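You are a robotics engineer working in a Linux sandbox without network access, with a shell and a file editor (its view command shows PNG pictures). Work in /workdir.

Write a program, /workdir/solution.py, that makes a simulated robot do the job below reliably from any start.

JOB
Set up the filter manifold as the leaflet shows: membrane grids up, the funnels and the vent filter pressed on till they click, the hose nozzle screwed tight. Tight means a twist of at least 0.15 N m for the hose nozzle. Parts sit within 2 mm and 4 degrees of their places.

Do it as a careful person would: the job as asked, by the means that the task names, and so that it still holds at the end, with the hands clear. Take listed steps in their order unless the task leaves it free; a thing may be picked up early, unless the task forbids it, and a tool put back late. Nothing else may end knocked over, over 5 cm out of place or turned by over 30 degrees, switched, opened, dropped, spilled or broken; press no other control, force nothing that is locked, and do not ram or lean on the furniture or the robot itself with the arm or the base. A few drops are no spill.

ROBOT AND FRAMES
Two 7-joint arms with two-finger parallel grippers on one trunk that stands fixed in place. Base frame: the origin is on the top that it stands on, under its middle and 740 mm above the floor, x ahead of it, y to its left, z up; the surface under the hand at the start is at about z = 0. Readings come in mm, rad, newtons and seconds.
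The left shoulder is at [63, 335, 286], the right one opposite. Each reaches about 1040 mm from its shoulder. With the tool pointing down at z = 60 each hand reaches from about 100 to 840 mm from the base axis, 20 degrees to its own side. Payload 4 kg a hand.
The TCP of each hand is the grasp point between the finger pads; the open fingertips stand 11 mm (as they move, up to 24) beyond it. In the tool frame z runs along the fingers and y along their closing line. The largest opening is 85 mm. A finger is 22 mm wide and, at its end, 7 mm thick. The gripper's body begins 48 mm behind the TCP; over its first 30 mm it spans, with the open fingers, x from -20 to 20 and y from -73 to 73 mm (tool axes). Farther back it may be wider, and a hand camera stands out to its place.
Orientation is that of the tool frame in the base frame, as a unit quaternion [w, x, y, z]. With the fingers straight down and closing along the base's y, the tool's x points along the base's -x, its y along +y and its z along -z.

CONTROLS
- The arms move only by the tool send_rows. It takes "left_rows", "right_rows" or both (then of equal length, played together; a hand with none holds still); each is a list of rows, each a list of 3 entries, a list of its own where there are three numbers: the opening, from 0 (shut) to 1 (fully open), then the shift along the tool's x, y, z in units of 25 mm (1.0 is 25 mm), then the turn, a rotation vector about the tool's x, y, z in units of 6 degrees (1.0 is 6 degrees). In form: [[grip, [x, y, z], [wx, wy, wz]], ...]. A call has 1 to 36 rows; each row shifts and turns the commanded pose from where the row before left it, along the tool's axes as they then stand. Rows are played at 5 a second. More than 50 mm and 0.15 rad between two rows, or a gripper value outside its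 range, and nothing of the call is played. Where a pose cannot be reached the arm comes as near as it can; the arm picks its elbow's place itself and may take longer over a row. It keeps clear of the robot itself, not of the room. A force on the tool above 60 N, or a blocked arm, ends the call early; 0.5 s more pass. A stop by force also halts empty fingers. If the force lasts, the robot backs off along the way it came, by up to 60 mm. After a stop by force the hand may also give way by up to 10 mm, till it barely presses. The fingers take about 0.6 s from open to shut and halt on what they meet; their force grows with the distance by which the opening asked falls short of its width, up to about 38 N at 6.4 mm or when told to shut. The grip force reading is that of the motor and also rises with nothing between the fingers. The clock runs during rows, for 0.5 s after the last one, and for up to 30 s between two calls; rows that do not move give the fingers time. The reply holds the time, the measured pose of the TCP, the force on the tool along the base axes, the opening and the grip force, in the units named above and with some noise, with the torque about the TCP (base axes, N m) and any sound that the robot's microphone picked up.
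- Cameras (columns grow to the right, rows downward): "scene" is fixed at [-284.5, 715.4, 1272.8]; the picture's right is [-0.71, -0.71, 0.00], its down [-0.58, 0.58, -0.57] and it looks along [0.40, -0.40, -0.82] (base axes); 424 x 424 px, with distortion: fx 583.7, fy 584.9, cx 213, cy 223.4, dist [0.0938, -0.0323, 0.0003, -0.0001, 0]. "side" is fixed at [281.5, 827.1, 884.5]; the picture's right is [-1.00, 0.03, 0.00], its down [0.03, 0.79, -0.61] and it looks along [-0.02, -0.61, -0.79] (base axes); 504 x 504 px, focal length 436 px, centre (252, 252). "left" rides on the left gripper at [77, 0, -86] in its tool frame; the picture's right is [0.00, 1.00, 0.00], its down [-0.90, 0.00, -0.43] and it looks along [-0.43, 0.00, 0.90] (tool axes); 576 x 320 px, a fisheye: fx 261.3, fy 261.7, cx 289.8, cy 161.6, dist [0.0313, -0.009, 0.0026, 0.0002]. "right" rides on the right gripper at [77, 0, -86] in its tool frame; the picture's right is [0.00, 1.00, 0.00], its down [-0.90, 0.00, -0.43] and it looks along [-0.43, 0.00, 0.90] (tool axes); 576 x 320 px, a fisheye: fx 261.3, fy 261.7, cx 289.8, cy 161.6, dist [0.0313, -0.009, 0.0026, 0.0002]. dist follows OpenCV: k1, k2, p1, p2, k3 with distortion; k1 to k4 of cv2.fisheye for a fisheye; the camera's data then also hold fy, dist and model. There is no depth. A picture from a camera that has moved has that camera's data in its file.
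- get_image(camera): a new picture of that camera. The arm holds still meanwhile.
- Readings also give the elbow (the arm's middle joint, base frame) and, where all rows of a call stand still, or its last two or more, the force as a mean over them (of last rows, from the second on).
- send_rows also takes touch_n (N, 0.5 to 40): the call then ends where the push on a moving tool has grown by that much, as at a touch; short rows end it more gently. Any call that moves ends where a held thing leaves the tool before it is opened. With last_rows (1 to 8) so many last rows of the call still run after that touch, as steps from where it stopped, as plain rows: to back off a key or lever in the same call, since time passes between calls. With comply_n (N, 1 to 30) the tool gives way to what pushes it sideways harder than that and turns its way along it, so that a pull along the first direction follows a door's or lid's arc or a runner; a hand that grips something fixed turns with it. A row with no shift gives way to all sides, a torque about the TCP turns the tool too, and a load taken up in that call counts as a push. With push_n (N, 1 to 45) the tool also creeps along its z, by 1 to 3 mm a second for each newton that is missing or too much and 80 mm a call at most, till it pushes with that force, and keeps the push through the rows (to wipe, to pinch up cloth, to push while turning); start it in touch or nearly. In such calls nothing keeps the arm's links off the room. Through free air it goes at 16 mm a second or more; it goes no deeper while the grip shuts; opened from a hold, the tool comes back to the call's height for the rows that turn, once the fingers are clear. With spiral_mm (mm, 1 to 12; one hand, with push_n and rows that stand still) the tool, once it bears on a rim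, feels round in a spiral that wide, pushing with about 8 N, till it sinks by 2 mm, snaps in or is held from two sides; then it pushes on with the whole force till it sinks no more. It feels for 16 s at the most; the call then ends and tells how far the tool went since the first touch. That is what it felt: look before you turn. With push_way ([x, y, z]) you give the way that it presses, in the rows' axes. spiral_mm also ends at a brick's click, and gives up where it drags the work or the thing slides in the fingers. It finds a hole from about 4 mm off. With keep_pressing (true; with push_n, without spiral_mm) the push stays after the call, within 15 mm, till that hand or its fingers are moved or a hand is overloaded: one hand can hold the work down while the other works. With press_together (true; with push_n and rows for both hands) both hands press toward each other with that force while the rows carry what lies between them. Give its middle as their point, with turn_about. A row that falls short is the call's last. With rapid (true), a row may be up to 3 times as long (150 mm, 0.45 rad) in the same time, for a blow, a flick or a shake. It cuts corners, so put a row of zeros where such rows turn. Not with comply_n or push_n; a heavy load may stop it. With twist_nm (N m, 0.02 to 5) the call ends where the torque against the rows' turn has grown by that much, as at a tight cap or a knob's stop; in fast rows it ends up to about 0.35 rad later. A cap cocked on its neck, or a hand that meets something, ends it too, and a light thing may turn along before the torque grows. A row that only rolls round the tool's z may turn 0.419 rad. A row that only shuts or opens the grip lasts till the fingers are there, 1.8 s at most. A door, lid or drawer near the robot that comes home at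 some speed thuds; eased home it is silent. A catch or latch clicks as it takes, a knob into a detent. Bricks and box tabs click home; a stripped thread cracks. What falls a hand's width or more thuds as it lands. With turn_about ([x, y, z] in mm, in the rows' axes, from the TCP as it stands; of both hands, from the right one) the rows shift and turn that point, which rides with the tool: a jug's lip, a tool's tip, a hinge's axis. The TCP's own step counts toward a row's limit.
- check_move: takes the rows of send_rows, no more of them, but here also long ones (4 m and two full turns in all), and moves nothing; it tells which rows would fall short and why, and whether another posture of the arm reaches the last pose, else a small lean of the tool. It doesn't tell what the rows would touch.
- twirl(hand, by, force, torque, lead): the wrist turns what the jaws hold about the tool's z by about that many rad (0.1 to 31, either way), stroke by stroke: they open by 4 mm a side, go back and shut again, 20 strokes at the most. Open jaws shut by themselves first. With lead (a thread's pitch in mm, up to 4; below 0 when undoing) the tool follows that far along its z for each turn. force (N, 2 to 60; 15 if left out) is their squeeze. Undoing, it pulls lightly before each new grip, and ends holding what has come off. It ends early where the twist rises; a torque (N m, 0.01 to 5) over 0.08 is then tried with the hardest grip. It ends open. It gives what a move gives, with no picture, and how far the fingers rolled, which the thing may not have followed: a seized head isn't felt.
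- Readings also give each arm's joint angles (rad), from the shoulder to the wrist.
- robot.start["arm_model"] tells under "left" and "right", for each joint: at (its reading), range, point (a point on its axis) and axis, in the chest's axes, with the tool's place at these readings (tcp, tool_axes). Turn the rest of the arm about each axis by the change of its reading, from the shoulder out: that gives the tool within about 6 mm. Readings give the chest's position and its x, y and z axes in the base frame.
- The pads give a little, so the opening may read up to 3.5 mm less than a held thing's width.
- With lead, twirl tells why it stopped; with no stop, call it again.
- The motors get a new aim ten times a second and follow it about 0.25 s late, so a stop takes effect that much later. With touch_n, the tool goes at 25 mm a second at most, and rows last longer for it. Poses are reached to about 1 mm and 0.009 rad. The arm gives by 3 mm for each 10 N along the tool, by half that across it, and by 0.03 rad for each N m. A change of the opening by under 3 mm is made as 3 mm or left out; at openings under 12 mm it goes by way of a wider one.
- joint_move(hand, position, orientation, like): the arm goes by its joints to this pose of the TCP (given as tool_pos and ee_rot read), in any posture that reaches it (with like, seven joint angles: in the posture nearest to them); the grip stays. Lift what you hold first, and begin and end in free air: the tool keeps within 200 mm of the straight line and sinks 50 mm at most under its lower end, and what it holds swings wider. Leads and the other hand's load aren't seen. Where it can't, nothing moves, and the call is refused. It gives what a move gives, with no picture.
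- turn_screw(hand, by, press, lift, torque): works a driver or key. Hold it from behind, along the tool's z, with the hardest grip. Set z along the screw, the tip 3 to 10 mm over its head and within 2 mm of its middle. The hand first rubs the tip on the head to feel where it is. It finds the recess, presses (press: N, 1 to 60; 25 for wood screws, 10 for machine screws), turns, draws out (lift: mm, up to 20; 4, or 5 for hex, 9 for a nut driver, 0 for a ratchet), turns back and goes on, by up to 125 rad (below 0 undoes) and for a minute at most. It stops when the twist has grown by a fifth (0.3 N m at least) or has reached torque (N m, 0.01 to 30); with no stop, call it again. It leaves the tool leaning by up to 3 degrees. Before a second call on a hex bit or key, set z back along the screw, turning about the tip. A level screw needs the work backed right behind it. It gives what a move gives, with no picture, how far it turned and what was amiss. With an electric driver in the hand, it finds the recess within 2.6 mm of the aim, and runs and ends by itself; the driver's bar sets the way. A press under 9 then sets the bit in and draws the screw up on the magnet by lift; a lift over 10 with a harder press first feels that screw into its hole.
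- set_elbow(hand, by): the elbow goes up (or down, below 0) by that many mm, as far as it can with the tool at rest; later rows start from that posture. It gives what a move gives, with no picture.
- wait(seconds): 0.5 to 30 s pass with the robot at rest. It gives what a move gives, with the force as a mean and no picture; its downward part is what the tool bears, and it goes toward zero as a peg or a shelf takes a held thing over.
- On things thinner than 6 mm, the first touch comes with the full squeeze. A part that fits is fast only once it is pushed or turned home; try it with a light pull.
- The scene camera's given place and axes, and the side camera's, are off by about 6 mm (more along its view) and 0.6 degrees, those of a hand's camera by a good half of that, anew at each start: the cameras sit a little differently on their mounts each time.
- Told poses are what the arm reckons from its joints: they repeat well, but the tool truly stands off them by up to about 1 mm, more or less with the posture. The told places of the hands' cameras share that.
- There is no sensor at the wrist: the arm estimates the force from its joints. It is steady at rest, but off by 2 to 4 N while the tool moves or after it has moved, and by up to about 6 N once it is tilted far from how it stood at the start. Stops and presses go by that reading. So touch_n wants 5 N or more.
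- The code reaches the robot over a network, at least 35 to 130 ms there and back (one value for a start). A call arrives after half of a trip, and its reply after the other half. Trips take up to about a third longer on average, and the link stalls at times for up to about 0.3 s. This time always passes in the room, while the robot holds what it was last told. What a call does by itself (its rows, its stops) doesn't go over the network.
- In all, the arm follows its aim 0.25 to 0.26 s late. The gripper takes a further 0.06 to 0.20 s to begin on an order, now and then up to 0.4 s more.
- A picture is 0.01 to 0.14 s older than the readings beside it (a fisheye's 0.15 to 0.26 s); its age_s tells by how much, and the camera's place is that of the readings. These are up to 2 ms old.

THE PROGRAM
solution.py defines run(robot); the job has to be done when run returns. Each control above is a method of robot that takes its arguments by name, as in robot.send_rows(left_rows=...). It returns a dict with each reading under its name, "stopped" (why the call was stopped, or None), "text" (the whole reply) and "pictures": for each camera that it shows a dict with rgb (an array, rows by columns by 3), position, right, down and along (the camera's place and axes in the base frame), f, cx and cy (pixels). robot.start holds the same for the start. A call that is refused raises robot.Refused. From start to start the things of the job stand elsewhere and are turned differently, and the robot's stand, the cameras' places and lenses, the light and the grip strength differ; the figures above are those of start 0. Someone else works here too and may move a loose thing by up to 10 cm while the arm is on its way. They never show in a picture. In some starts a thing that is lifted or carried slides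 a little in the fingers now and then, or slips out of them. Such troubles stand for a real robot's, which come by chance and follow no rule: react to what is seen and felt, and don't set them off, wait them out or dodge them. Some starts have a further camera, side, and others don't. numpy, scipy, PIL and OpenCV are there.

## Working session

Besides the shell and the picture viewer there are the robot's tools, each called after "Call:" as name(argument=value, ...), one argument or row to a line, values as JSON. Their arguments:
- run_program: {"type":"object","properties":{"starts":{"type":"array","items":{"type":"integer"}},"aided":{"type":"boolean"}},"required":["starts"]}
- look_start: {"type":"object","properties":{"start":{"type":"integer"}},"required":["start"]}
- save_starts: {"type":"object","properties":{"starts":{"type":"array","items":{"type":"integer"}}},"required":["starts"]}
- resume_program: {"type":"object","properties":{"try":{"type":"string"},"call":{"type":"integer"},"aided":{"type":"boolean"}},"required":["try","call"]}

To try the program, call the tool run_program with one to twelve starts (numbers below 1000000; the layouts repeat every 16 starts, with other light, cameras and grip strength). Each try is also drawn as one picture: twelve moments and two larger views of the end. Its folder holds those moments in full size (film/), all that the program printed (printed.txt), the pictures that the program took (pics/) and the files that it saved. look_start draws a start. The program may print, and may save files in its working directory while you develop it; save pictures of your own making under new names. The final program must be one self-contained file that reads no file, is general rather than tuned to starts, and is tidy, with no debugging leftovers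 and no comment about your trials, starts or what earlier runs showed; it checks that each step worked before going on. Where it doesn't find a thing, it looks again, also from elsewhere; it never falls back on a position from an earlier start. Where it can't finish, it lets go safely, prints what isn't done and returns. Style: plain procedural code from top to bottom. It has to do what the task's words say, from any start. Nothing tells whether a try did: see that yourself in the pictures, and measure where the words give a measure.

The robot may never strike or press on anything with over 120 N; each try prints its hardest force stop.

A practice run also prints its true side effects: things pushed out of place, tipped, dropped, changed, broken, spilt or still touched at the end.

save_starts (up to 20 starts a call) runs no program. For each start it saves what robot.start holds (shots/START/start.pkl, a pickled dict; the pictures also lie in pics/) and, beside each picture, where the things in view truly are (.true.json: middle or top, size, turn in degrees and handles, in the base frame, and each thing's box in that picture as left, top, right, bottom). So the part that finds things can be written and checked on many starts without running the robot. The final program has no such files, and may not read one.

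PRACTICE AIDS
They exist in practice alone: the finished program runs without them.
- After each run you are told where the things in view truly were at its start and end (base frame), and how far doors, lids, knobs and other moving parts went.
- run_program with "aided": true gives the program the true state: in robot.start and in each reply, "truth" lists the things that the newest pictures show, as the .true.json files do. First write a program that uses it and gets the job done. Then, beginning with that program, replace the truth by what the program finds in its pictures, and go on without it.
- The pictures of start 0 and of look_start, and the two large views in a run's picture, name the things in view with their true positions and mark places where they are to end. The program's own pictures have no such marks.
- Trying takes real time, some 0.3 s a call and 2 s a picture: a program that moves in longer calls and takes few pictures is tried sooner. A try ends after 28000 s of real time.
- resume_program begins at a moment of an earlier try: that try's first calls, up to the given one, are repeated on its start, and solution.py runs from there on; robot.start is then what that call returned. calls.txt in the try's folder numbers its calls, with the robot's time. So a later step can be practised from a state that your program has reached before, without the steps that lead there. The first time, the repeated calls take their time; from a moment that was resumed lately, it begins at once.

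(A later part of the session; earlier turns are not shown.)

```bash
cd /workdir/dev && cat c_vision.py d_find.py
```

```text
# ---------------------------------------------------------------- pictures

def eye_of(view, mount):
    """The camera's place and axes, corrected by the shift and turn of its mount."""
    turn = Rotation.from_rotvec(mount[3:], degrees=True).as_matrix()
    return view.place + view.axes @ mount[:3], view.axes @ turn


def project(view, points, eye=None):
    place, axes = eye or view.eye
    x, y, z = np.moveaxis((points - place) @ axes, -1, 0)
    radius = np.hypot(x, y) + 1e-9
    angle = np.arctan2(radius, z)
    scale = angle * np.polyval(view.lens, angle * angle) / radius
    return np.stack([x * scale, y * scale], -1) * view.focal + view.centre


def sample(layer, pixels):
    """Values of a picture layer; whatever lies outside takes the value of the border."""
    rows = np.clip(np.rint(pixels[..., 1]), 0, layer.shape[0] - 1).astype(int)
    columns = np.clip(np.rint(pixels[..., 0]), 0, layer.shape[1] - 1).astype(int)
    return layer[rows, columns]


def ramp(value, low, high):
    return np.clip((value - low) / (high - low), 0, 1)


def without(view, bodies, margin):
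    """The view with the convex bodies (sets of points) masked out."""
    hidden = np.zeros(view.free.shape, np.uint8)
    for body in bodies:
        hull = cv2.convexHull(np.rint(project(view, body)).astype(np.int32))
        cv2.fillConvexPoly(hidden, hull, 1)
    hidden = cv2.dilate(hidden, np.ones((2 * margin + 1, 2 * margin + 1), np.uint8))
    return Record(**{**vars(view), 'free': view.free & (hidden == 0)})


def view_of(picture, hand, pose, width):
    """A picture with its camera, its edge directions, its colour cues and the fingers masked out."""
    rgb = picture['rgb'].astype(np.float32)
    blueness = (rgb[..., 2] - rgb[..., 0]) / (rgb[..., 2] + rgb[..., 0] + 10)
    table = (blueness > 0.06) & (blueness < 0.25) & (rgb[..., 1] > 75)
    rgb /= np.median(rgb[table], axis=0) if table.sum() > 5000 else np.float32([115, 140, 160])
    rgb = cv2.GaussianBlur(rgb, (0, 0), 0.5)
    dx, dy = (cv2.Sobel(rgb, -1, *order, scale=1 / 8) for order in ((1, 0), (0, 1)))
    xx, yy, xy = (cv2.GaussianBlur(product.sum(2), (0, 0), 0.7) for product in (dx * dx, dy * dy, dx * dy))
    directions = np.stack([xx - yy, 2 * xy], -1) / (xx + yy + 0.05 ** 2)[..., None]
    red, green, blue = np.moveaxis(rgb + 0.05, -1, 0)
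    pale = ramp(red / blue, 1.9, 1.6)
    cues = {'red': ramp(red / green, 1.7, 2.0),
            'yellow': ramp(green / blue, 1.5, 2.0) * ramp(red / green, 1.9, 1.7),
            'white': pale * ramp(red / blue, 1.1, 1.2) * ramp(green, 0.7, 1.1),
            'grey': pale * ramp(red / blue, 1.02, 1.12)}
    rows, columns = np.indices(red.shape)
    free = np.hypot(columns - picture['cx'], rows - picture['cy']) < 275
    free[:3] = free[-3:] = False
    axes = Rotation.from_matrix(np.array([picture[name] for name in ('right', 'down', 'along')]).T)
    view = Record(hand=hand, pose=pose, width=width, rgb=rgb, directions=directions, cues=cues, free=free,
                  place=np.array(picture['position'], float), axes=axes.as_matrix(),
                  lens=np.append(np.array(picture['dist'])[::-1], 1),
                  focal=np.array([picture['f'], picture['fy']]), centre=np.array([picture['cx'], picture['cy']]))
    view.eye = eye_of(view, job.mount[hand])
    half, tip = width / 2, fingertip(width)
    pad = np.vstack([grid([-11.5, 11.5], [half, half + 8], [tip]),
                     grid([-11.5, 11.5], [half, half + 17], [tip - 20, tip - 38])])
    links = np.vstack([grid([-19, 17], [half + 5, half + 34], [tip - 40]), grid([-19, 17], [8, half + 34], [-50])])
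    bodies = [body * [1, side, 1] for body in (pad, links) for side in (1, -1)]
    bodies.append(grid([-20, 20], [-40, 0, 40], [-48, -70]))
    return without(view, [pose[:3] + body @ axes_of(pose).T for body in bodies], 2)


def squeezed(view, ratio):
    """The view in which a round body looks as it does when the fingers squash it to this ratio."""
    tool, axes = view.pose[:3], axes_of(view.pose)
    squash = axes * [1, ratio, 1] @ axes.T
    return Record(**{**vars(view), 'eye': (tool + np.linalg.solve(squash, view.eye[0] - tool), squash @ view.eye[1])})


def look(hand):
    picture = job.robot.get_image(camera=hand)['pictures'][hand]
    return view_of(picture, hand, tool_pose(hand), float(reading(hand, 'grip_width')))


# ---------------------------------------------------------------- fitting shapes to pictures

def edges_of(view, kind, foot, axis):
    """Points on the edges of a body that face the camera, from its foot, and their normals in the picture."""
    shape, frame = SHAPES[kind], frame_of(axis)
    eye = (view.eye[0] - foot) @ frame
    points, tangents = [], []
    for radius, height in shape.rings:
        spokes = heading(np.linspace(0, 360, int(8 + 1.8 * radius), endpoint=False))
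        points.append(radius * spokes + height * UP)
        tangents.append(np.cross(UP, spokes))
    for (r0, z0), (r1, z1) in zip(shape.outline, np.roll(shape.outline, -1, axis=0)):
        if z0 - z1 > 5 and min(r0, r1) > 0:
            cosine = (r0 - (r1 - r0) / (z1 - z0) * (z0 - eye[2])) / (np.hypot(eye[0], eye[1]) + 1e-6)
            for side in (1, -1) if abs(cosine) < 0.8 else ():
                spoke = heading(np.degrees(np.arctan2(eye[1], eye[0]) + side * np.arccos(cosine)))
                start, end = r0 * spoke + z0 * UP, r1 * spoke + z1 * UP
                points.append(np.linspace(start, end, 2 + int((z0 - z1) / 4))[1:-1])
                tangents.append(np.tile(unit(end - start), (len(points[-1]), 1)))
    points, tangents = np.vstack(points), np.vstack(tangents)
    solid = np.zeros((500, 200), np.uint8)
    cv2.fillPoly(solid, [np.rint(4 * (np.array(shape.outline) + [0, 2])).astype(np.int32)], 1)
    solid = cv2.erode(solid, np.ones((3, 3), np.uint8))
    rays = points[:, None] + unit(eye - points)[:, None] * np.arange(1.5, 80, 0.8)[:, None]
    seen = ~sample(solid, 4 * np.stack([np.hypot(rays[..., 0], rays[..., 1]), rays[..., 2] + 2], -1)).any(1)
    points, tangents = points[seen] @ frame.T, tangents[seen] @ frame.T
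    along = unit(project(view, foot + points + 0.1 * tangents) - project(view, foot + points))
    return points, along[:, ::-1] * [1, -1]


def edge_match(views, kind, feet, axis):
    """How well the body's edges show in the views, for each of these nearby feet (0 to 1)."""
    total = count = least = 0
    for view in views:
        points, normals = edges_of(view, kind, feet.mean(0), axis)
        pixels = project(view, feet[:, None] + points)
        free = sample(view.free, pixels)
        wanted = np.stack([normals[:, 0] ** 2 - normals[:, 1] ** 2, 2 * normals[:, 0] * normals[:, 1]], -1)
        total = total + ((sample(view.directions, pixels) * wanted).sum(2) * free).sum(1)
        count = count + free.sum(1)
        least += 0.5 * len(points)
    return total / np.maximum(count, least)


def match(views, kind, feet, axis):
    """The edge match, lowered where the body's colour doesn't show."""
    shape = SHAPES[kind]
    tinted = circles(shape.tinted, 12) @ frame_of(axis).T
    total = count = 0
    for view in views:
        pixels = project(view, feet[:, None] + tinted)
        free = sample(view.free, pixels)
        total, count = total + (sample(view.cues[shape.colour], pixels) * free).sum(1), count + free.sum(1)
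    enough = 0.5 if shape.colour == 'grey' else 0.8
    return edge_match(views, kind, feet, axis) * ramp(total / np.maximum(count, 1), 0, enough)


def refine(views, kind, foot, axis, shifts, turns=()):
    """Moves the body onto the nearest edges. Shifts and turns are the ways it may move, each as
    long as its likely size. Gives the foot, the axis and the share of its edges that were met."""
    ways = np.array([[*way, 0, 0, 0] for way in shifts] + [[0, 0, 0, *np.radians(way)] for way in turns])
    middle = np.mean([height for _, height in SHAPES[kind].rings])
    moved, share = np.zeros(len(ways)), 0
    for reach in (2.5, 2, 1.5, 1, 0.8):
        slopes, misses, clear = [], [], []
        for view in views:
            points, normals = edges_of(view, kind, foot, axis)
            pixels = project(view, foot + points)
            free = sample(view.free, pixels)
            if not free.any():
                continue
            points, normals, pixels = points[free], normals[free], pixels[free]
            steps = np.arange(-45, 46) / 10
            lines = (pixels[:, None] + normals[:, None] * steps[:, None]).astype(np.float32)
            values = cv2.remap(view.rgb, lines[..., 0], lines[..., 1], cv2.INTER_CUBIC)
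            contrast = np.linalg.norm(values[:, 10:] - values[:, :-10], axis=2)
            peaks = contrast[:, 1:-1] * (contrast[:, 1:-1] >= np.maximum(contrast[:, :-2], contrast[:, 2:]))
            best = (peaks * np.exp(-0.5 * (steps[6:-6] / reach) ** 2)).argmax(1)
            miss, strength = steps[6:-6][best], peaks[np.arange(len(best)), best]
            motions = ways[:, None, :3] + np.cross(ways[:, None, 3:], points - middle * axis)
            slopes.append(((project(view, foot + points + 0.01 * motions) - pixels) * normals).sum(2).T / 0.01)
            misses.append(miss)
            clear.append(ramp(strength, 0.03, 0.1))
        if not slopes:
            break
        slopes, misses, clear = np.vstack(slopes), np.concatenate(misses), np.concatenate(clear)
        weights = clear / (1 + (misses / (0.6 * reach)) ** 2) ** 2
        step = np.linalg.solve(slopes.T @ (slopes * weights[:, None]) + np.eye(len(ways)),
                               slopes.T @ (weights * misses) - moved)
        moved += step
        turned = Rotation.from_rotvec(step @ ways[:, 3:]).apply(axis)
        foot, axis = foot + step @ ways[:, :3] + middle * (axis - turned), turned
        share = clear @ ramp(np.abs(misses), 1.4, 0.6) / max(len(clear), 15)
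    return foot, axis, share


def grid_shows(view, face, axis):
    """Whether a membrane's grid shows on this face, as waves of its pitch; None if the face is hidden."""
    spots = grid(np.arange(-16, 16, 0.5), np.arange(-16, 16, 0.5), [0]).reshape(64, 64, 3)
    pixels = project(view, face + spots @ frame_of(axis).T).astype(np.float32)
    weights = sample(view.free, pixels) * ramp(np.linalg.norm(spots, axis=2), 17, 12)
    if weights.mean() < 0.2:
        return None
    shade = cv2.remap(view.rgb.mean(2), pixels[..., 0], pixels[..., 1], cv2.INTER_CUBIC)
    waves = np.abs(np.fft.fft2((shade - cv2.GaussianBlur(shade, (0, 0), 3)) * weights, (128, 128)))
    rates = np.fft.fftfreq(128, 0.5)
    waves = waves[np.abs(np.hypot(rates[:, None], rates) - 0.32) < 0.05]
    say('  grid', waves.max() / np.median(waves))  #D
    return bool(waves.max() > 7 * np.median(waves))


# ---------------------------------------------------------------- finding things

def nearest_views(views, place, count):
    """The nearest views in which neither the fingers nor an arm's column hide this place."""
    usable = []
    for view in views:
        ray = np.linspace(place, view.place, 20)
        hidden = any((np.linalg.norm(ray[:, :2] - column, axis=1) < 50).any() for column in COLUMN.values())
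        if not hidden and sample(view.free, project(view, place + circles([(15, 0)], 6))).sum() >= 4:
            usable.append(view)
    return sorted(usable, key=lambda view: np.linalg.norm(view.place - place))[:count]


def coloured_patches(views, kind, height):
    """Middles of the 30 mm squares of the table over which the colour of this kind shows."""
    xs, ys = np.arange(-57, 600, 6), np.arange(-837, 840, 6)
    places = grid(xs, ys, [height])
    total = weight = 0
    for view in views:
        pixels = project(view, places)
        counts = sample(view.free, pixels) / np.linalg.norm(places - view.place, axis=1) ** 2
        total, weight = total + counts * sample(view.cues[SHAPES[kind].colour], pixels), weight + counts
    level = cv2.blur((total / (weight + 1e-9)).reshape(len(xs), len(ys)), (3, 3))
    level = level.reshape(-1, 5, len(ys) // 5, 5).max(axis=(1, 3))
    return grid(xs[2::5], ys[2::5], [height])[level.ravel() > 0.45]


def best_near(views, kind, foot, axis, reach, step):
    """The best matching foot within a level square round the given one, and its score."""
    offsets = np.arange(-reach, reach + 0.01, step)
    feet = foot + grid(offsets, offsets, [0])
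    scores = match(views, kind, feet, axis)
    return scores.max(), feet[scores.argmax()]


def find_all(views, kind, rests, patches, view_count):
    """Things of this kind over the patches, the clearest first. A rest is an axis and a foot height."""
    found = []
    for patch in patches:
        near = nearest_views(views, patch, view_count)
        for axis, height in rests if near else ():
            foot = np.append((patch - middle_of(kind) * axis)[:2], height)
            score, foot = best_near(near, kind, foot, axis, 15, 2)
            found.append(Record(kind=kind, foot=foot, axis=axis, port=None, score=score))
    kept = []
    for thing in sorted(found, key=lambda thing: -thing.score):
        if thing.score > 0.15 and all(np.linalg.norm(centre_of(thing) - centre_of(other)) > 25 for other in kept):
            kept.append(thing)
    return kept


def rests_of(kind):
    """The axes and foot heights with which a part can rest on the table or in its stand."""
    outline = np.array(SHAPES[kind].outline, np.float32)
    hull = cv2.convexHull(np.vstack([outline, outline * np.float32([-1, 1])]))[:, 0].astype(float)
    rests = [(UP, PARTS[kind].stands)] if PARTS[kind].stands else []
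    for start, end in zip(hull, np.roll(hull, -1, axis=0)):
        outward = unit(end - start)[::-1] * [1, -1]
        if np.linalg.norm(end - start) > 12 and outward[0] > -0.01:
            headings = heading(np.arange(0, 360, 20 if outward[0] > 0.01 else 360))
            rests += [(outward[0] * way - outward[1] * UP, outward @ start) for way in headings]
    return rests


def fit_freely(views, kind, place):
    """The best fitting pose of a part that lies in any way near this place."""
    blurred = [Record(**{**vars(view), 'directions': cv2.GaussianBlur(view.directions, (0, 0), 2)}) for view in views]
    centres = place + grid(np.arange(-18, 19, 3), np.arange(-18, 19, 3), np.arange(-15, 26, 5))
    guesses, fits = [], []
    for tilt in np.radians(np.arange(0, 91 if kind == 'membrane' else 181, 15)):
        for way in heading(np.linspace(0, 360, int(1 + 26 * np.sin(tilt)), endpoint=False)):
            axis = np.sin(tilt) * way + np.cos(tilt) * UP
            feet = centres - middle_of(kind) * axis
            feet = feet[feet[:, 2] > -3 - hull_of(kind, 0, axis)[:, 2].min()]
            if len(feet):
                scores = match(blurred, kind, feet, axis)
                guesses.append((scores.max(), feet[scores.argmax()], axis))
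    for _, foot, axis in sorted(guesses, key=lambda guess: -guess[0])[:20]:
        for _ in range(2):
            foot, axis, _ = refine(views, kind, foot, axis, 3 * np.eye(3), 8 * frame_of(axis).T[:2])
        fits.append(Record(kind=kind, foot=foot, axis=axis, port=None, score=match(views, kind, foot[None], axis)[0]))
    return max(fits, key=lambda fit: fit.score)


def port_place(offset, manifold=None):
    """Where a port stands on the table, by its distance from the manifold's middle toward the vent."""
    x, y, angle = job.manifold if manifold is None else manifold
    return np.array([x, y, 0]) + np.multiply.outer(offset, heading(angle))


def find_manifold(views):
    """The manifold's x, y and heading, from three cups in a row 100 mm apart; None if there are none."""
    cups = find_all(views, 'cup', [(UP, 0)], coloured_patches(views, 'cup', 102), 1)[:12]
    best, manifold = 0.9, None
    for first in cups:
        for last in cups:
            span, middle = last.foot - first.foot, (last.foot + first.foot) / 2
            if abs(np.linalg.norm(span) - 200) < 14 and span[1] > 0:
                score = first.score + last.score + max(
                    cup.score * (np.linalg.norm(cup.foot - middle) < 10) for cup in cups)
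                if score > best:
                    best, manifold = score, np.append(middle[:2], np.degrees(np.arctan2(span[1], span[0])))
    return manifold


def calibrate(hand, views):
    """Fits the camera's mount and the manifold to the cups in the views; says whether they agree."""
    for reach in (14, 5, 3):
        sightings = []
        for view in views:
            for offset in (-100, 0, 100):
                top = port_place(offset) + 102 * UP
                if nearest_views([view], top, 1) and angle_between(unit(view.place - top), UP) < 52:
                    _, foot = best_near([view], 'cup', port_place(offset), UP, reach, 1)
                    foot, _, share = refine([view], 'cup', foot, UP, np.diag([5, 5, reach / 2]))
                    if share > 0.45:
                        sightings.append((view, offset, project(view, foot + 102 * UP)))
        if len(sightings) < 6:
            return False

        def misses(values):
            errors = [(project(view, port_place(offset, values[6:]) + 102 * UP, eye_of(view, values[:6])) - pixel)
                      * np.linalg.norm(view.place - port_place(offset) - 102 * UP) / view.focal
                      for view, offset, pixel in sightings]
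            return np.concatenate([*errors, values[:6] / [16, 16, 16, 1, 1, 1]])

        fit = least_squares(misses, np.concatenate([job.mount[hand], job.manifold]), loss='soft_l1', f_scale=0.7)
        job.mount[hand], job.manifold = fit.x[:6], fit.x[6:]
        for view in views:
            view.eye = eye_of(view, job.mount[hand])
    return np.median(np.abs(fit.fun[:-6])) < 0.7


def leaflet_frame(leaflet):
    """The middle of the leaflet's front edge, and its axes: backward, along that edge, up."""
    return np.append(leaflet[:2], 0), np.stack([heading(leaflet[2]), heading(leaflet[2] + 90), UP], 1)


def find_leaflet(views):
    """The x and y of the middle of the leaflet's front edge, and the heading of its slope."""
    paper = grid([8, 30, 60], np.linspace(-200, 200, 7), [0])
    paper[:, 2] = 1.38 * paper[:, 0]
    beside = np.vstack([grid([-10], np.linspace(-200, 200, 7), [0]), grid([0], [-225, 225], [0])])
    places = grid(np.arange(330, 560, 8), np.arange(-480, 481, 16), [0])
    best, leaflet = -np.inf, None
    for angle in range(-24, 25, 3):
        points = places[:, None] + np.vstack([paper, beside]) @ leaflet_frame([0, 0, angle])[1].T
        total = count = 0
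        for view in views:
            pixels = project(view, points)
            free = sample(view.free, pixels)
            total, count = total + free * (sample(view.cues['white'], pixels) - 0.4), count + free
        level = total / np.maximum(count, 1)
        scores = level[:, :len(paper)].sum(1) - 2 * level[:, len(paper):].sum(1)
        if scores.max() > best:
            best, leaflet = scores.max(), np.append(places[scores.argmax(), :2], angle)
    return leaflet
```

```bash
cd /workdir/dev && cat e_plan.py
```

```text
# ---------------------------------------------------------------- room and reach

def hand_spheres(width, spare=SPARE, spacing=11):
    """The hand as spheres (x, y, z, radius) in the tool frame, open round a part of this width."""
    half, tip = (width + spare) / 2, fingertip(width)
    pad = grid(np.arange(-11, 11.1, spacing), [width / 2, half + 7], tip - np.arange(0, 38, spacing), [0])
    finger = np.vstack([pad, grid([-4, 4], [half + 7], [tip - 26], [8]), grid([-4, 4], [half + 18], [tip - 48], [15]),
                        grid([0], [20, 0.4 * half + 37], [-68], [22])])
    body = [(0, 0, -105, 43), (-32, 0, -100, 28), (*CAMERA, 22), (50, 0, -110, 24), (55, 22, -165, 36),
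            (55, -22, -165, 36), *((0, 0, -back, 50) for back in range(150, 320, 40))]
    return np.vstack([finger, finger * [1, -1, 1, 1], body])


def placed(points, poses):
    """Points of the tool frame, in the base frame for each of the poses."""
    return poses[..., None, :3] + points[:, :3] @ np.swapaxes(axes_of(poses), -1, -2)


def box_distance(points, low, high):
    outside = np.maximum(np.array(low) - points, points - np.array(high))
    return np.linalg.norm(np.maximum(outside, 0), axis=-1) + np.minimum(outside.max(-1), 0)


def post_distance(points, centre, radius, bottom, top):
    across = np.stack([np.linalg.norm(points[..., :2] - centre[:2], axis=-1), points[..., 2]], -1)
    return box_distance(across, [-radius, bottom], [radius, top])


def thing_distance(points, thing):
    outline = np.array(SHAPES[thing.kind].outline)
    solid = np.ones((220, 80), np.uint8)
    cv2.fillPoly(solid, [np.rint(outline + [0, 50]).astype(np.int32)], 0)
    local = (points - thing.foot) @ frame_of(thing.axis)
    cut = np.stack([np.hypot(local[..., 0], local[..., 1]), local[..., 2] + 50], -1)
    return sample(cv2.distanceTransform(solid, cv2.DIST_L2, 5), cut) + box_distance(cut, [0, 0], [79, 219]).clip(0)


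def leaflet_distance(points):
    corner, axes = leaflet_frame(job.leaflet)
    local = (points - corner) @ axes
    slope = 0.59 * local[..., 2] - 0.81 * local[..., 0]
    return np.maximum(slope, box_distance(local, [0, -220, 0], [200, 220, 270])) - 5


def fixture_distances(points):
    """Distances from the points to the arms' columns, the camera mast and the leaflet."""
    for column in COLUMN.values():
        yield np.minimum(post_distance(points, column, 50, -50, 900), post_distance(points, column, 68, 215, 350))
    yield np.min([post_distance(points, np.zeros(2), 53, -50, 88), post_distance(points, np.zeros(2), 22, 0, 1500),
                  box_distance(points, [-150, -30, 85], [76, 30, 112])], axis=0)
    yield leaflet_distance(points)


def bench_distance(points):
    """Distances from the points to the manifold's body and the parts' stands."""
    local = (points - port_place(0)) @ turn_about_z(job.manifold[2])
    local[..., 0] = np.abs(local[..., 0])
    distances = [box_distance(local, *box) for box in BODY]
    for stand in job.stands:
        block, radius, top = STANDS[stand.kind]
        local = (points - stand.foot * [1, 1, 0]) @ stand.axes
        distances += [box_distance(local, -np.array(block), block), post_distance(points, stand.foot, radius, -50, top)]
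    return np.min(distances, axis=0)


def room_round(points):
    """Distances from the points to the nearest of all known things on the table."""
    things = [thing_distance(points, thing) for thing in job.things]
    return np.min([bench_distance(points), *fixture_distances(points), *things], axis=0)


def strain_of(hand, poses):
    """How near the arm comes to each of its limits on a way through these poses; 1 is the limit."""
    joints, span = natural_joints(hand, poses.reshape(-1, 6))
    joints, span = np.abs(joints).reshape(*poses.shape[:-1], 7).max(-2), span.reshape(poses.shape[:-1])
    return np.stack([(300 - span.min(-1)) / 44, (span.max(-1) - 590) / 130, (joints[..., 4] - 50) / 70,
                     (joints[..., 5] - 90) / 22, (joints[..., 6] - 80) / 75], -1).clip(0)


def way_in(poses, rise):
    """Poses along the way between these grip poses and the travel height."""
    hover = shifted(poses, rise * UP)
    clear, high = overhead(hover)
    return np.stack([poses, (poses + hover) / 2, hover, (hover + clear) / 2, clear, high], 1)


def costs_of(hand, poses, width, rise, ignored):
    """How awkward each grip pose is for the arm and how tight for the hand; infinite where it won't do."""
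    costs = np.full(len(poses), np.inf)
    axes = axes_of(poses)
    usable = np.flatnonzero((np.abs(axes[:, 2, 1]) < 0.25) & (axes[:, 2, 2] < -0.45))
    if not len(usable):
        return costs
    ways = way_in(poses[usable], rise)
    wound = np.abs(wrap(ways[:, -1, 3] - bearing(hand, ways[:, -1])))
    strain = np.column_stack([strain_of(hand, ways), ((wound - 80) / 70).clip(0)])
    for refused_hand, refused in job.refused:
        same = (np.linalg.norm(ways[:, 0, :3] - refused[:3], axis=1) < 15) & (
            np.abs(wrap(ways[:, 0, 3:] - refused[3:])) < [25, 6, 6]).all(1)
        strain[same & (refused_hand == hand)] = 2
    fit = strain.max(1) < 1
    if not fit.any():
        return costs
    usable, ways, total = usable[fit], ways[fit], 2 * (strain[fit] ** 2).sum(1)
    spheres = hand_spheres(width)
    points = placed(spheres, ways.reshape(-1, 6)).reshape(len(ways), -1, len(spheres), 3)
    near = [thing for thing in job.things if np.linalg.norm(thing.foot[:2] - poses[0, :2]) < 280
            and not any(thing is other for other in ignored)]
    total[(np.minimum(points[..., 2], bench_distance(points)) - spheres[:, 3]).min(axis=(1, 2)) < 1] = np.inf
    for distances in [*fixture_distances(points), *(thing_distance(points, thing) for thing in near)]:
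        room = (distances - spheres[:, 3]).min(axis=(1, 2))
        total += np.where(room < 1, np.inf, 8 * ramp(room, 8, 1) ** 2 + 2 * ramp(room, 25, 5) ** 2)
    costs[usable] = total
    return costs


def things_at(place):
    """The known things that stand over or under this place."""
    return [thing for thing in job.things if np.linalg.norm((centre_of(thing) - place)[:2]) < 12]


# ---------------------------------------------------------------- choosing grips

def grip_on(kind, lean):
    """The tool's pose in the part's frame: the pads cross its axis within the band, at this lean.
    A thin part is taken nearer to the pads' lower corners."""
    part, sine, cosine = PARTS[kind], np.sin(np.radians(lean)), np.cos(np.radians(lean))
    offset = np.clip(lean / 2, -8, 8) if kind == 'membrane' else 0
    tip_height = part.low + (11 - abs(offset)) * abs(sine)
    crossing_height = (max(tip_height, part.band[0]) + part.band[1]) / 2
    depth = fingertip(part.width) - (crossing_height - tip_height) / cosine
    return np.array([offset * cosine - depth * sine, 0, crossing_height + offset * sine + depth * cosine, 0, lean, 0])


def pinches(width, height, leans):
    """Grips on a point of an axis, deep in the pads, by their tips or by a corner, and how poor each is."""
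    for lean in leans:
        pose = np.array([0, 0, height, 0, lean, 0.])
        for offset, depth, poor in ((0, 7, 0), (0, 1.5, 2), (8, 0.3, 4), (-8, 0.3, 4)):
            yield shifted(pose, axes_of(pose) @ [offset, 0, depth - fingertip(width)]), poor


def poses_for(grip, foot, axis, spins):
    """Where the tool stands for this grip on a part at foot and axis, spun about that axis."""
    frames = frame_of(axis) @ turn_about_z(spins)
    return pose_of(foot + frames @ grip[:3], frames @ axes_of(grip))


def best_pose(hand, kind, grip, foot, axis, rise=HOVER, stroke=0):
    """The cost and the pose of the best way to hold a part here, with room for a clockwise stroke."""
    poses = poses_for(grip, foot, axis, np.degrees(np.arctan2(axis[1], axis[0])) + np.arange(0, 360, 15))
    costs = costs_of(hand, poses, PARTS[kind].width, rise, things_at(foot + middle_of(kind) * axis))
    costs = np.max([np.roll(costs, steps) for steps in range(stroke // 15 + 1)], axis=0)
    return costs.min(), poses[costs.argmin()]


def best_seating(hand, kind, grip, support):
    part = PARTS[kind]
    seat = np.append(support.foot[:2], part.bears)
    return best_pose(hand, kind, grip, seat, UP, part.entry - part.bears + 45, STROKE * (kind == 'hose nozzle'))


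def seating_grips(kind, support):
    """The hands and grips with which a part can be fitted on the support, with their costs, the easiest first."""
    options = []
    for hand in HANDS:
        for lean in (0, -4, -8, 8, -16, 16, -24, 24, -32, 32, -40, 40, -48, 48):
            grip = grip_on(kind, lean)
            cost = best_seating(hand, kind, grip, support)[0] + (abs(lean) / 16) ** 1.5 + 0.5 * (lean != 0)
            if np.isfinite(cost):
                options.append((cost, hand, grip))
    return sorted(options, key=lambda option: option[0])


def plan_fitting(parts, seatings):
    """The easiest part, hand and pose for fitting one of these parts in one grip, or None."""
    best, plan = np.inf, None
    for seat_cost, hand, grip in seatings:
        for part in parts if seat_cost < best else ():
            over_table = np.clip(1.7 - PARTS[part.kind].low - part.foot[2], 0, 2) * UP
            cost, goal = best_pose(hand, part.kind, grip, part.foot + over_table, part.axis)
            if cost + seat_cost < best:
                best = cost + seat_cost
                plan = Record(hand=hand, part=part, width=PARTS[part.kind].width, goal=goal, meeting=None)
                plan.note = 'direct', hand, grip[4], goal, best  #D
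    return plan


def hands_clear(width, giving, taking):
    """Whether two hands can hold a part with these grips, and each draw back from it."""
    spheres, ways = hand_spheres(width, 10, 5.5), np.arange(0, 61, 15)[:, None]
    for still, leaving in ((giving, taking), (taking, giving)):
        moved = placed(spheres, leaving) - (ways * axes_of(leaving)[:, 2])[:, None]
        gaps = np.linalg.norm(moved[:, :, None] - placed(spheres, still), axis=-1)
        if (gaps - spheres[:, 3] - spheres[:, 3:]).min() < 4:
            return False
    return True


def meeting_poses(giver, giving, taking):
    """Poses of the two hands that hold one part with these grips between the arms, or None."""
    apart = unit(axes_of(taking)[:, 2] - axes_of(giving)[:, 2])
    frames = frame_of(heading(90 * SIDE[giver])) @ turn_about_z(np.arange(0, 360, 15)) @ frame_of(apart).T
    middle, pairs, worst = (giving[:3] + taking[:3]) / 2, [], 0
    for hand, grip in ((giver, giving), (OTHER[giver], taking)):
        axes = frames @ axes_of(grip)
        poses = pose_of(MEETING + frames @ (grip[:3] - middle), axes)
        strain = strain_of(hand, np.stack([poses, shifted(poses, -100 * axes[..., 2])], 1)).max(1)
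        worst = np.maximum(worst, strain + (axes[:, 2, 2] > 0.15) + (np.abs(poses[:, 4]) > 70))
        pairs.append(poses)
    return [poses[worst.argmin()] for poses in pairs] if worst.min() < 1 else None


def plan_passing(part, seatings):
    """A way to take a part that lies wrong with one hand and pass it to the other for fitting, or None."""
    width, options = PARTS[part.kind].width, []
    for giver in HANDS:
        for giving, poor in pinches(width, PARTS[part.kind].waist, range(60, 301, 15)):
            cost, goal = best_pose(giver, part.kind, giving, part.foot, part.axis)
            options += [(cost + poor + abs(goal[4]) / 15 + seat_cost, giver, giving, goal, grip)
                        for seat_cost, hand, grip in seatings if hand != giver and np.isfinite(cost)]
    for _, giver, giving, goal, grip in sorted(options, key=lambda option: option[0])[:200]:
        for taking in poses_for(grip, np.zeros(3), UP, [90, -90]):
            meeting = meeting_poses(giver, giving, taking)
            if meeting and hands_clear(width, giving, taking):
                plan = Record(hand=giver, part=part, width=width, goal=goal, meeting=meeting)
                plan.note = 'pass', giver, giving[4], grip[4], goal, _  #D
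                return plan
    return None


def plan_clearing(part):
    """Any pinch that lifts a hemmed-in part from where it lies, or None."""
    points, best, plan = hull_of(part.kind, part.foot, part.axis), np.inf, None
    turns = np.arange(0, 180, 15 if abs(part.axis[2]) > 0.95 else 90)
    for yaw in np.degrees(np.arctan2(part.axis[1], part.axis[0])) + turns:
        reach = points @ heading(yaw + 90)
        width = min(np.ptp(reach), 85 - SPARE)
        middle = (points[reach < reach.min() + 1].mean(0) + points[reach > reach.max() - 1].mean(0)) / 2
        for grip, poor in pinches(width, 0, range(-60, 61, 15)):
            poses = poses_for(grip, middle, UP, [yaw, yaw + 180])
            for hand in HANDS:
                costs = costs_of(hand, poses, width, HOVER, things_at(centre_of(part))) + poor + abs(grip[4]) / 15
                if costs.min() < best:
                    best = costs.min()
                    plan = Record(hand=hand, part=part, width=width, goal=poses[costs.argmin()], meeting=None)
                    plan.note = 'clear', hand, width, plan.goal, best  #D
    return plan
```

```bash
cd /workdir/dev && sed -n 1,300p f_job.py
```

```text
# ---------------------------------------------------------------- taking stock

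def loose(kind):
    return [thing for thing in job.things if thing.kind == kind and thing.port is None]


def stack_on(port):
    return [thing for thing in job.things if thing.port == port]


def missing(kind):
    return sum(kind == wanted for wanted, _ in STEPS) - sum(thing.kind == kind for thing in job.things)


def forget(thing):
    job.things = [other for other in job.things if other is not thing]
    job.lost_at = centre_of(thing)


def room_at(places):
    """How far these places lie, seen from above, from the fixtures, the ports and the parts."""
    rooms = [np.linalg.norm(places[..., :2] - centre_of(thing)[:2], axis=-1) - np.max(SHAPES[thing.kind].outline, 0)[0]
             for thing in job.things]
    return np.min([*rooms, *fixture_distances(places * [1, 1, 0] + 10 * UP)], axis=0)


def look_from(hand, x, y, yaw):
    job.opening[hand] = 85
    travel(hand, [x, SIDE[hand] * y, 320, SIDE[hand] * yaw, 8, 0])
    return look(hand)


def look_over(lookouts):
    return [look_from(hand, *lookout) for hand in HANDS for lookout in lookouts]


def set_camera_true(hand, views):
    """Looks at a cup from four sides to learn how the hand's camera sits; says whether that worked."""
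    cups = port_place(np.array([-100, 0, 100]))
    cup = cups[np.abs(np.linalg.norm(cups[:, :2] - COLUMN[hand], axis=1) - 400).argmin()]
    for turn in (-135, -45, 45, 135):
        pose = np.array([*cup[:2], 165, bearing(hand, cup) + turn, 0, 0])
        if turn == -135:
            travel(hand, pose)
        else:
            move(hand, pose)
            raise_elbow(hand)
            move(hand, pose)
        views.append(look(hand))
    return calibrate(hand, [view for view in views if view.hand == hand])


def note_parts(views, kind):
    """Adds the clearest sightings of missing parts, as they are laid out, to the things known."""
    patches = coloured_patches(views, kind, PARTS[kind].stands + middle_of(kind))
    for thing in find_all(views, kind, [(UP, PARTS[kind].stands)], patches[room_at(patches) > 0], 3):
        if missing(kind) and thing.score > PARTS[kind].clear and room_at(centre_of(thing)) > PARTS[kind].width / 4:
            say('  noted', kind, thing.foot, thing.score)  #D
            job.things.append(thing)


def note_stands():
    """The stands lie under the laid-out parts, along their rows."""
    for kind in STANDS:
        feet = np.array([part.foot for part in loose(kind)])
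        for foot in feet:
            row = (feet - foot)[np.linalg.norm(feet - foot, axis=1).argmax()]
            job.stands.append(Record(kind=kind, foot=foot, axes=turn_about_z(np.degrees(np.arctan2(row[1], row[0])))))


def take_stock():
    """Finds the manifold, the leaflet and the parts, and sets the cameras true; says whether it could."""
    for lookouts in ([], *LOOKOUTS[1:]):
        views = look_over(LOOKOUTS[0] + lookouts)
        job.manifold = find_manifold(views)
        if job.manifold is not None and all(set_camera_true(hand, views) for hand in HANDS[::-1]):
            break
    else:
        return False
    job.things = [Record(kind=kind, foot=port_place(port), axis=UP, port=port) for port, kind in PORTS.items()]
    job.leaflet = find_leaflet(views)
    say('manifold', job.manifold, job.mount, job.leaflet)  #D
    for lookouts in ([], *LOOKOUTS[1:]):
        views += look_over(lookouts)
        for kind in ('bung', 'hose nozzle', 'vent filter', 'membrane', 'filter base', 'funnel'):
            if missing(kind):
                note_parts(views, kind)
        if not any(missing(kind) for kind in PARTS):
            break
    note_stands()
    return True


def find_manifold_again():
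    manifold = find_manifold(look_over(LOOKOUTS[0]))
    say('  MANIFOLD AGAIN', manifold, job.manifold)  #D
    if manifold is not None:
        job.manifold = manifold
        for port in PORTS:
            for thing in stack_on(port):
                thing.foot = port_place(port) + thing.foot[2] * UP


# ---------------------------------------------------------------- searching for a part

def close_view(place, taken):
    """A picture of this place from close by, and from another side than the pictures already taken."""
    gaps, leans = grid([90, 150, 220], [0, -20, 20, -40, 40]).repeat(12, axis=0).T
    poses = np.column_stack([np.tile(place, (len(gaps), 1)), 30 * np.arange(len(gaps)) % 360, leans, 0 * leans])
    poses = shifted(poses, -gaps[:, None] * axes_of(poses)[..., 2])
    eyes = placed(CAMERA[None], poses)[:, 0]
    poor = gaps / 30 + np.abs(leans) / 20 + 8 * ramp(room_round(np.linspace(eyes, place, 12)[:-2]).min(0), 15, 0)
    for view in taken:
        poor += 12 * ramp(angle_between(unit(eyes - place), unit(view.place - place)), 40, 15)
    costs = np.array([costs_of(hand, poses, 85 - SPARE, 0, []) + poor + 3 * (hand != job.busy) for hand in HANDS])
    if np.isinf(costs.min()):
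        return []
    hand, pose = HANDS[costs.min(1).argmin()], poses[costs.min(0).argmin()]
    job.opening[hand] = 85
    travel(hand, pose, np.clip(pose[2], 240, TRAVEL_HEIGHT))
    return [look(hand)]


def turn_grid_up(views, part):
    """Turns a membrane's axis to the side on which its grid is."""
    view = max(views, key=lambda view: abs(unit(view.place - part.foot) @ part.axis))
    facing = (view.place - part.foot) @ part.axis > 0
    if grid_shows(view, part.foot + 6 * facing * part.axis, part.axis) == (not facing):
        part.foot, part.axis = part.foot + 6 * part.axis, -part.axis


def examine(kind, place):
    """Looks at a place from two sides; notes the part that lies there as loose and gives it, or None."""
    views = close_view(place, [])
    views += close_view(place, views)
    if not views:
        return None
    part = fit_freely(views, kind, place)
    say('  examine', kind, place, part.foot, part.axis, part.score, held_error(kind, part.foot, part.axis))  #D
    if part.score < 0.8 * PARTS[kind].clear or any(
            np.linalg.norm(centre_of(part) - centre_of(thing)) < 10 for thing in job.things if thing.kind == kind):
        return None
    if kind == 'membrane':
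        turn_grid_up(views, part)
    if hull_of(kind, part.foot, part.axis)[:, 2].min() < 2.5:
        if abs(part.axis[2]) > 0.998:
            part.axis = np.sign(part.axis[2]) * UP
        part.foot = part.foot - hull_of(kind, part.foot, part.axis)[:, 2].min() * UP
    job.things.append(part)
    return part


def likely_places(views, kind, reach):
    """Where a lost part may lie within this reach: at the best sightings beside the known things, or on a port."""
    body = [port_place(0) + grid(np.linspace(low[0], high[0], 5), *zip(low[1:], high[1:])) * [side, 1, 1]
            @ turn_about_z(job.manifold[2]).T for low, high in BODY for side in (1, -1)]
    views = [without(view, body + [hull_of(thing.kind, thing.foot, thing.axis) for thing in job.things], 2)
             for view in views]
    patches = coloured_patches(views, kind, 15)
    patches = patches[(room_at(patches) > -15) & (np.linalg.norm((patches - job.lost_at)[:, :2], axis=1) < reach)]
    found = find_all(views, kind, rests_of(kind), patches, 3)
    say('  likely', len(patches), *[(centre_of(t).round(), t.score) for t in found[:4]], held_error(kind, job.lost_at, UP))  #D
    tops = [hull_of(top.kind, top.foot, UP).max(0)[2] * UP + port_place(port)
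            for port in PORTS for top in stack_on(port)[-1:]]
    return [centre_of(thing) for thing in found[:4]] + [
        top for top in tops if np.linalg.norm((top - job.lost_at)[:2]) < reach / 4]


def search_for(kind):
    """Looks over the table for missing parts, in ever wider circles round the place where one was lost."""
    lookouts = [(hand, *lookout) for lookouts in LOOKOUTS for lookout in lookouts for hand in HANDS]
    lookouts.sort(key=lambda at: np.hypot(at[1] - job.lost_at[0], SIDE[at[0]] * at[2] - job.lost_at[1]))
    views, tried = [], []
    for count, reach in ((3, 250), (8, 500), (18, 1500)):
        views += [look_from(*lookout) for lookout in sorted(lookouts[len(views):count], key=lambda at: at[0] != job.busy)]
        for place in likely_places(views, kind, reach):
            if all(np.linalg.norm(place - other) > 15 for other in tried):
                tried.append(place)
                examine(kind, place)
            if not missing(kind):
                return


# ---------------------------------------------------------------- picking up and putting down

def sight(view, part):
    """Corrects a loose part's place from a close view; says whether the part is there."""
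    _, foot = best_near([view], part.kind, part.foot, part.axis, 14, 1)
    turns = [8 * UP] if abs(part.axis[2]) < 0.99 else []
    foot, axis, _ = refine([view], part.kind, foot, part.axis, np.diag([3, 3, 0.3]), turns)
    score = match([view], part.kind, foot[None], axis)[0]
    say('  sight', part.kind, foot, foot - part.foot, score, held_error(part.kind, foot, axis))  #D
    part.foot, part.axis = foot, axis
    if part.kind == 'membrane':
        turn_grid_up([view], part)
    return score > 0.8 * PARTS[part.kind].clear


def holds(hand, width):
    return abs(reading(hand, 'grip_width') - width + 3) < 7 and reading(hand, 'gripper_force') > 8


def hold_of(hand, foot, axis):
    """A part's foot and axis in the tool frame."""
    pose = tool_pose(hand)
    return (foot - pose[:3]) @ axes_of(pose), axis @ axes_of(pose)


def held_place(pose, hold):
    return pose[:3] + axes_of(pose) @ hold[0], axes_of(pose) @ hold[1]


def grip_for(hold):
    """The tool's pose in the frame of the part that it holds."""
    foot, axis = hold
    across = unit([0, -1, 0] + axis[1] * axis)
    frame = np.stack([np.cross(across, axis), across, axis])
    return pose_of(-frame @ foot, frame)


def let_go(hand, width):
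    set_opening(hand, width + SPARE - 3)
    nudge(hand, HOVER * UP, 10)


def pick_up(plan):
    """Takes the part as planned; says whether it is in the hand."""
    hand, part = plan.hand, plan.part
    job.opening[hand] = min(plan.width + SPARE, 85)
    if travel(hand, shifted(plan.goal, HOVER * UP)):
        say('  TRAVEL', job.reply['stopped'], gap_to(hand, shifted(plan.goal, HOVER * UP)), joints_of(hand))  #D
        job.refused.append((hand, plan.goal))
        return False
    centre, axis = centre_of(part), part.axis
    if not sight(look(hand), part):
        forget(part)
        return False
    if np.linalg.norm(centre_of(part) - centre) > 6 or angle_between(part.axis, axis) > 8:
        return False
    goal = shifted(plan.goal, centre_of(part) - centre)
    stopped = move(hand, [shifted(goal, 35 * UP), goal], 5, touch_n=10) or settle(hand, goal)
    if not stopped and np.abs(gap_to(hand, goal)).max() < 2:
        ground = np.append(centre_of(part)[:2], hull_of(part.kind, part.foot, part.axis)[:, 2].min())
        plan.hold, plan.as_it_lay = hold_of(hand, part.foot, part.axis), hold_of(hand, ground, UP)
        set_opening(hand, 0)
        say('  shut', reading(hand, 'grip_width'), reading(hand, 'gripper_force'), reading(hand, 'force'))  #D
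        if holds(hand, plan.width) and not nudge(hand, HOVER * UP, 8, touch_n=15):
            forget(part)
            return True
    say('  NOT PICKED', stopped, job.reply['stopped'], gap_to(hand, goal), joints_of(hand))  #D
    job.refused.append((hand, goal))
    let_go(hand, plan.width + 3)
    forget(part)
    examine(part.kind, centre_of(part))
    return False


def push_of(hand):
    return (reading(hand, 'force') - job.rest_force)[2]


def lower_onto(hand, goal):
    """Lowers the hand till it bears on something; gives its height over the goal."""
    job.rest_force = reading(hand, 'force')
    move(hand, shifted(goal, -6 * UP), 2, touch_n=7)
    say('  lowered', -gap_to(hand, goal), reading(hand, 'force') - job.rest_force, bool(job.reply['stopped']), job.clicked)  #D
    return -gap_to(hand, goal)[2]


def ease_off(hand):
    if push_of(hand) > 3:
        nudge(hand, 0.3 * (push_of(hand) - 2) * UP)


def put_down(plan, upright):
    """Sets the held part down in the open, as it lay or upright; upright it goes to an empty stand if it has one."""
    hand, kind, grip = plan.hand, plan.part.kind, grip_for(plan.hold if upright else plan.as_it_lay)
    homes = [stand.foot for stand in job.stands if upright and stand.kind == kind and not things_at(stand.foot)]
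    places = grid(np.arange(150, 451, 25), np.arange(-600, 601, 25), [0])
    poor = np.linalg.norm(places - [330, 0, 0], axis=1) - 10 * room_round(places + 10 * UP).clip(0, 70)
    for foot in [*homes, *places[poor.argsort()]]:
        cost, goal = best_pose(hand, kind, grip, foot, UP)
        if cost < 8 and not travel(hand, shifted(goal, HOVER * UP)):
            break
    say('  PUT DOWN', foot, upright, cost)  #D
    settle(hand, shifted(goal, 25 * UP))
    lower_onto(hand, goal)
    ease_off(hand)
    job.lost_at = foot + 20 * UP
    let_go(hand, plan.width + 3)
    examine(kind, job.lost_at)


def measure_hold(view, kind, hold):
    """How the part sits between the fingers, which it may have slid or swung in; None if it isn't seen."""
    axes, tool = axes_of(view.pose), view.pose[:3]
    view = squeezed(view, min((view.width + 0.3) / PARTS[kind].width, 1))
    foot, axis = held_place(view.pose, hold)
```

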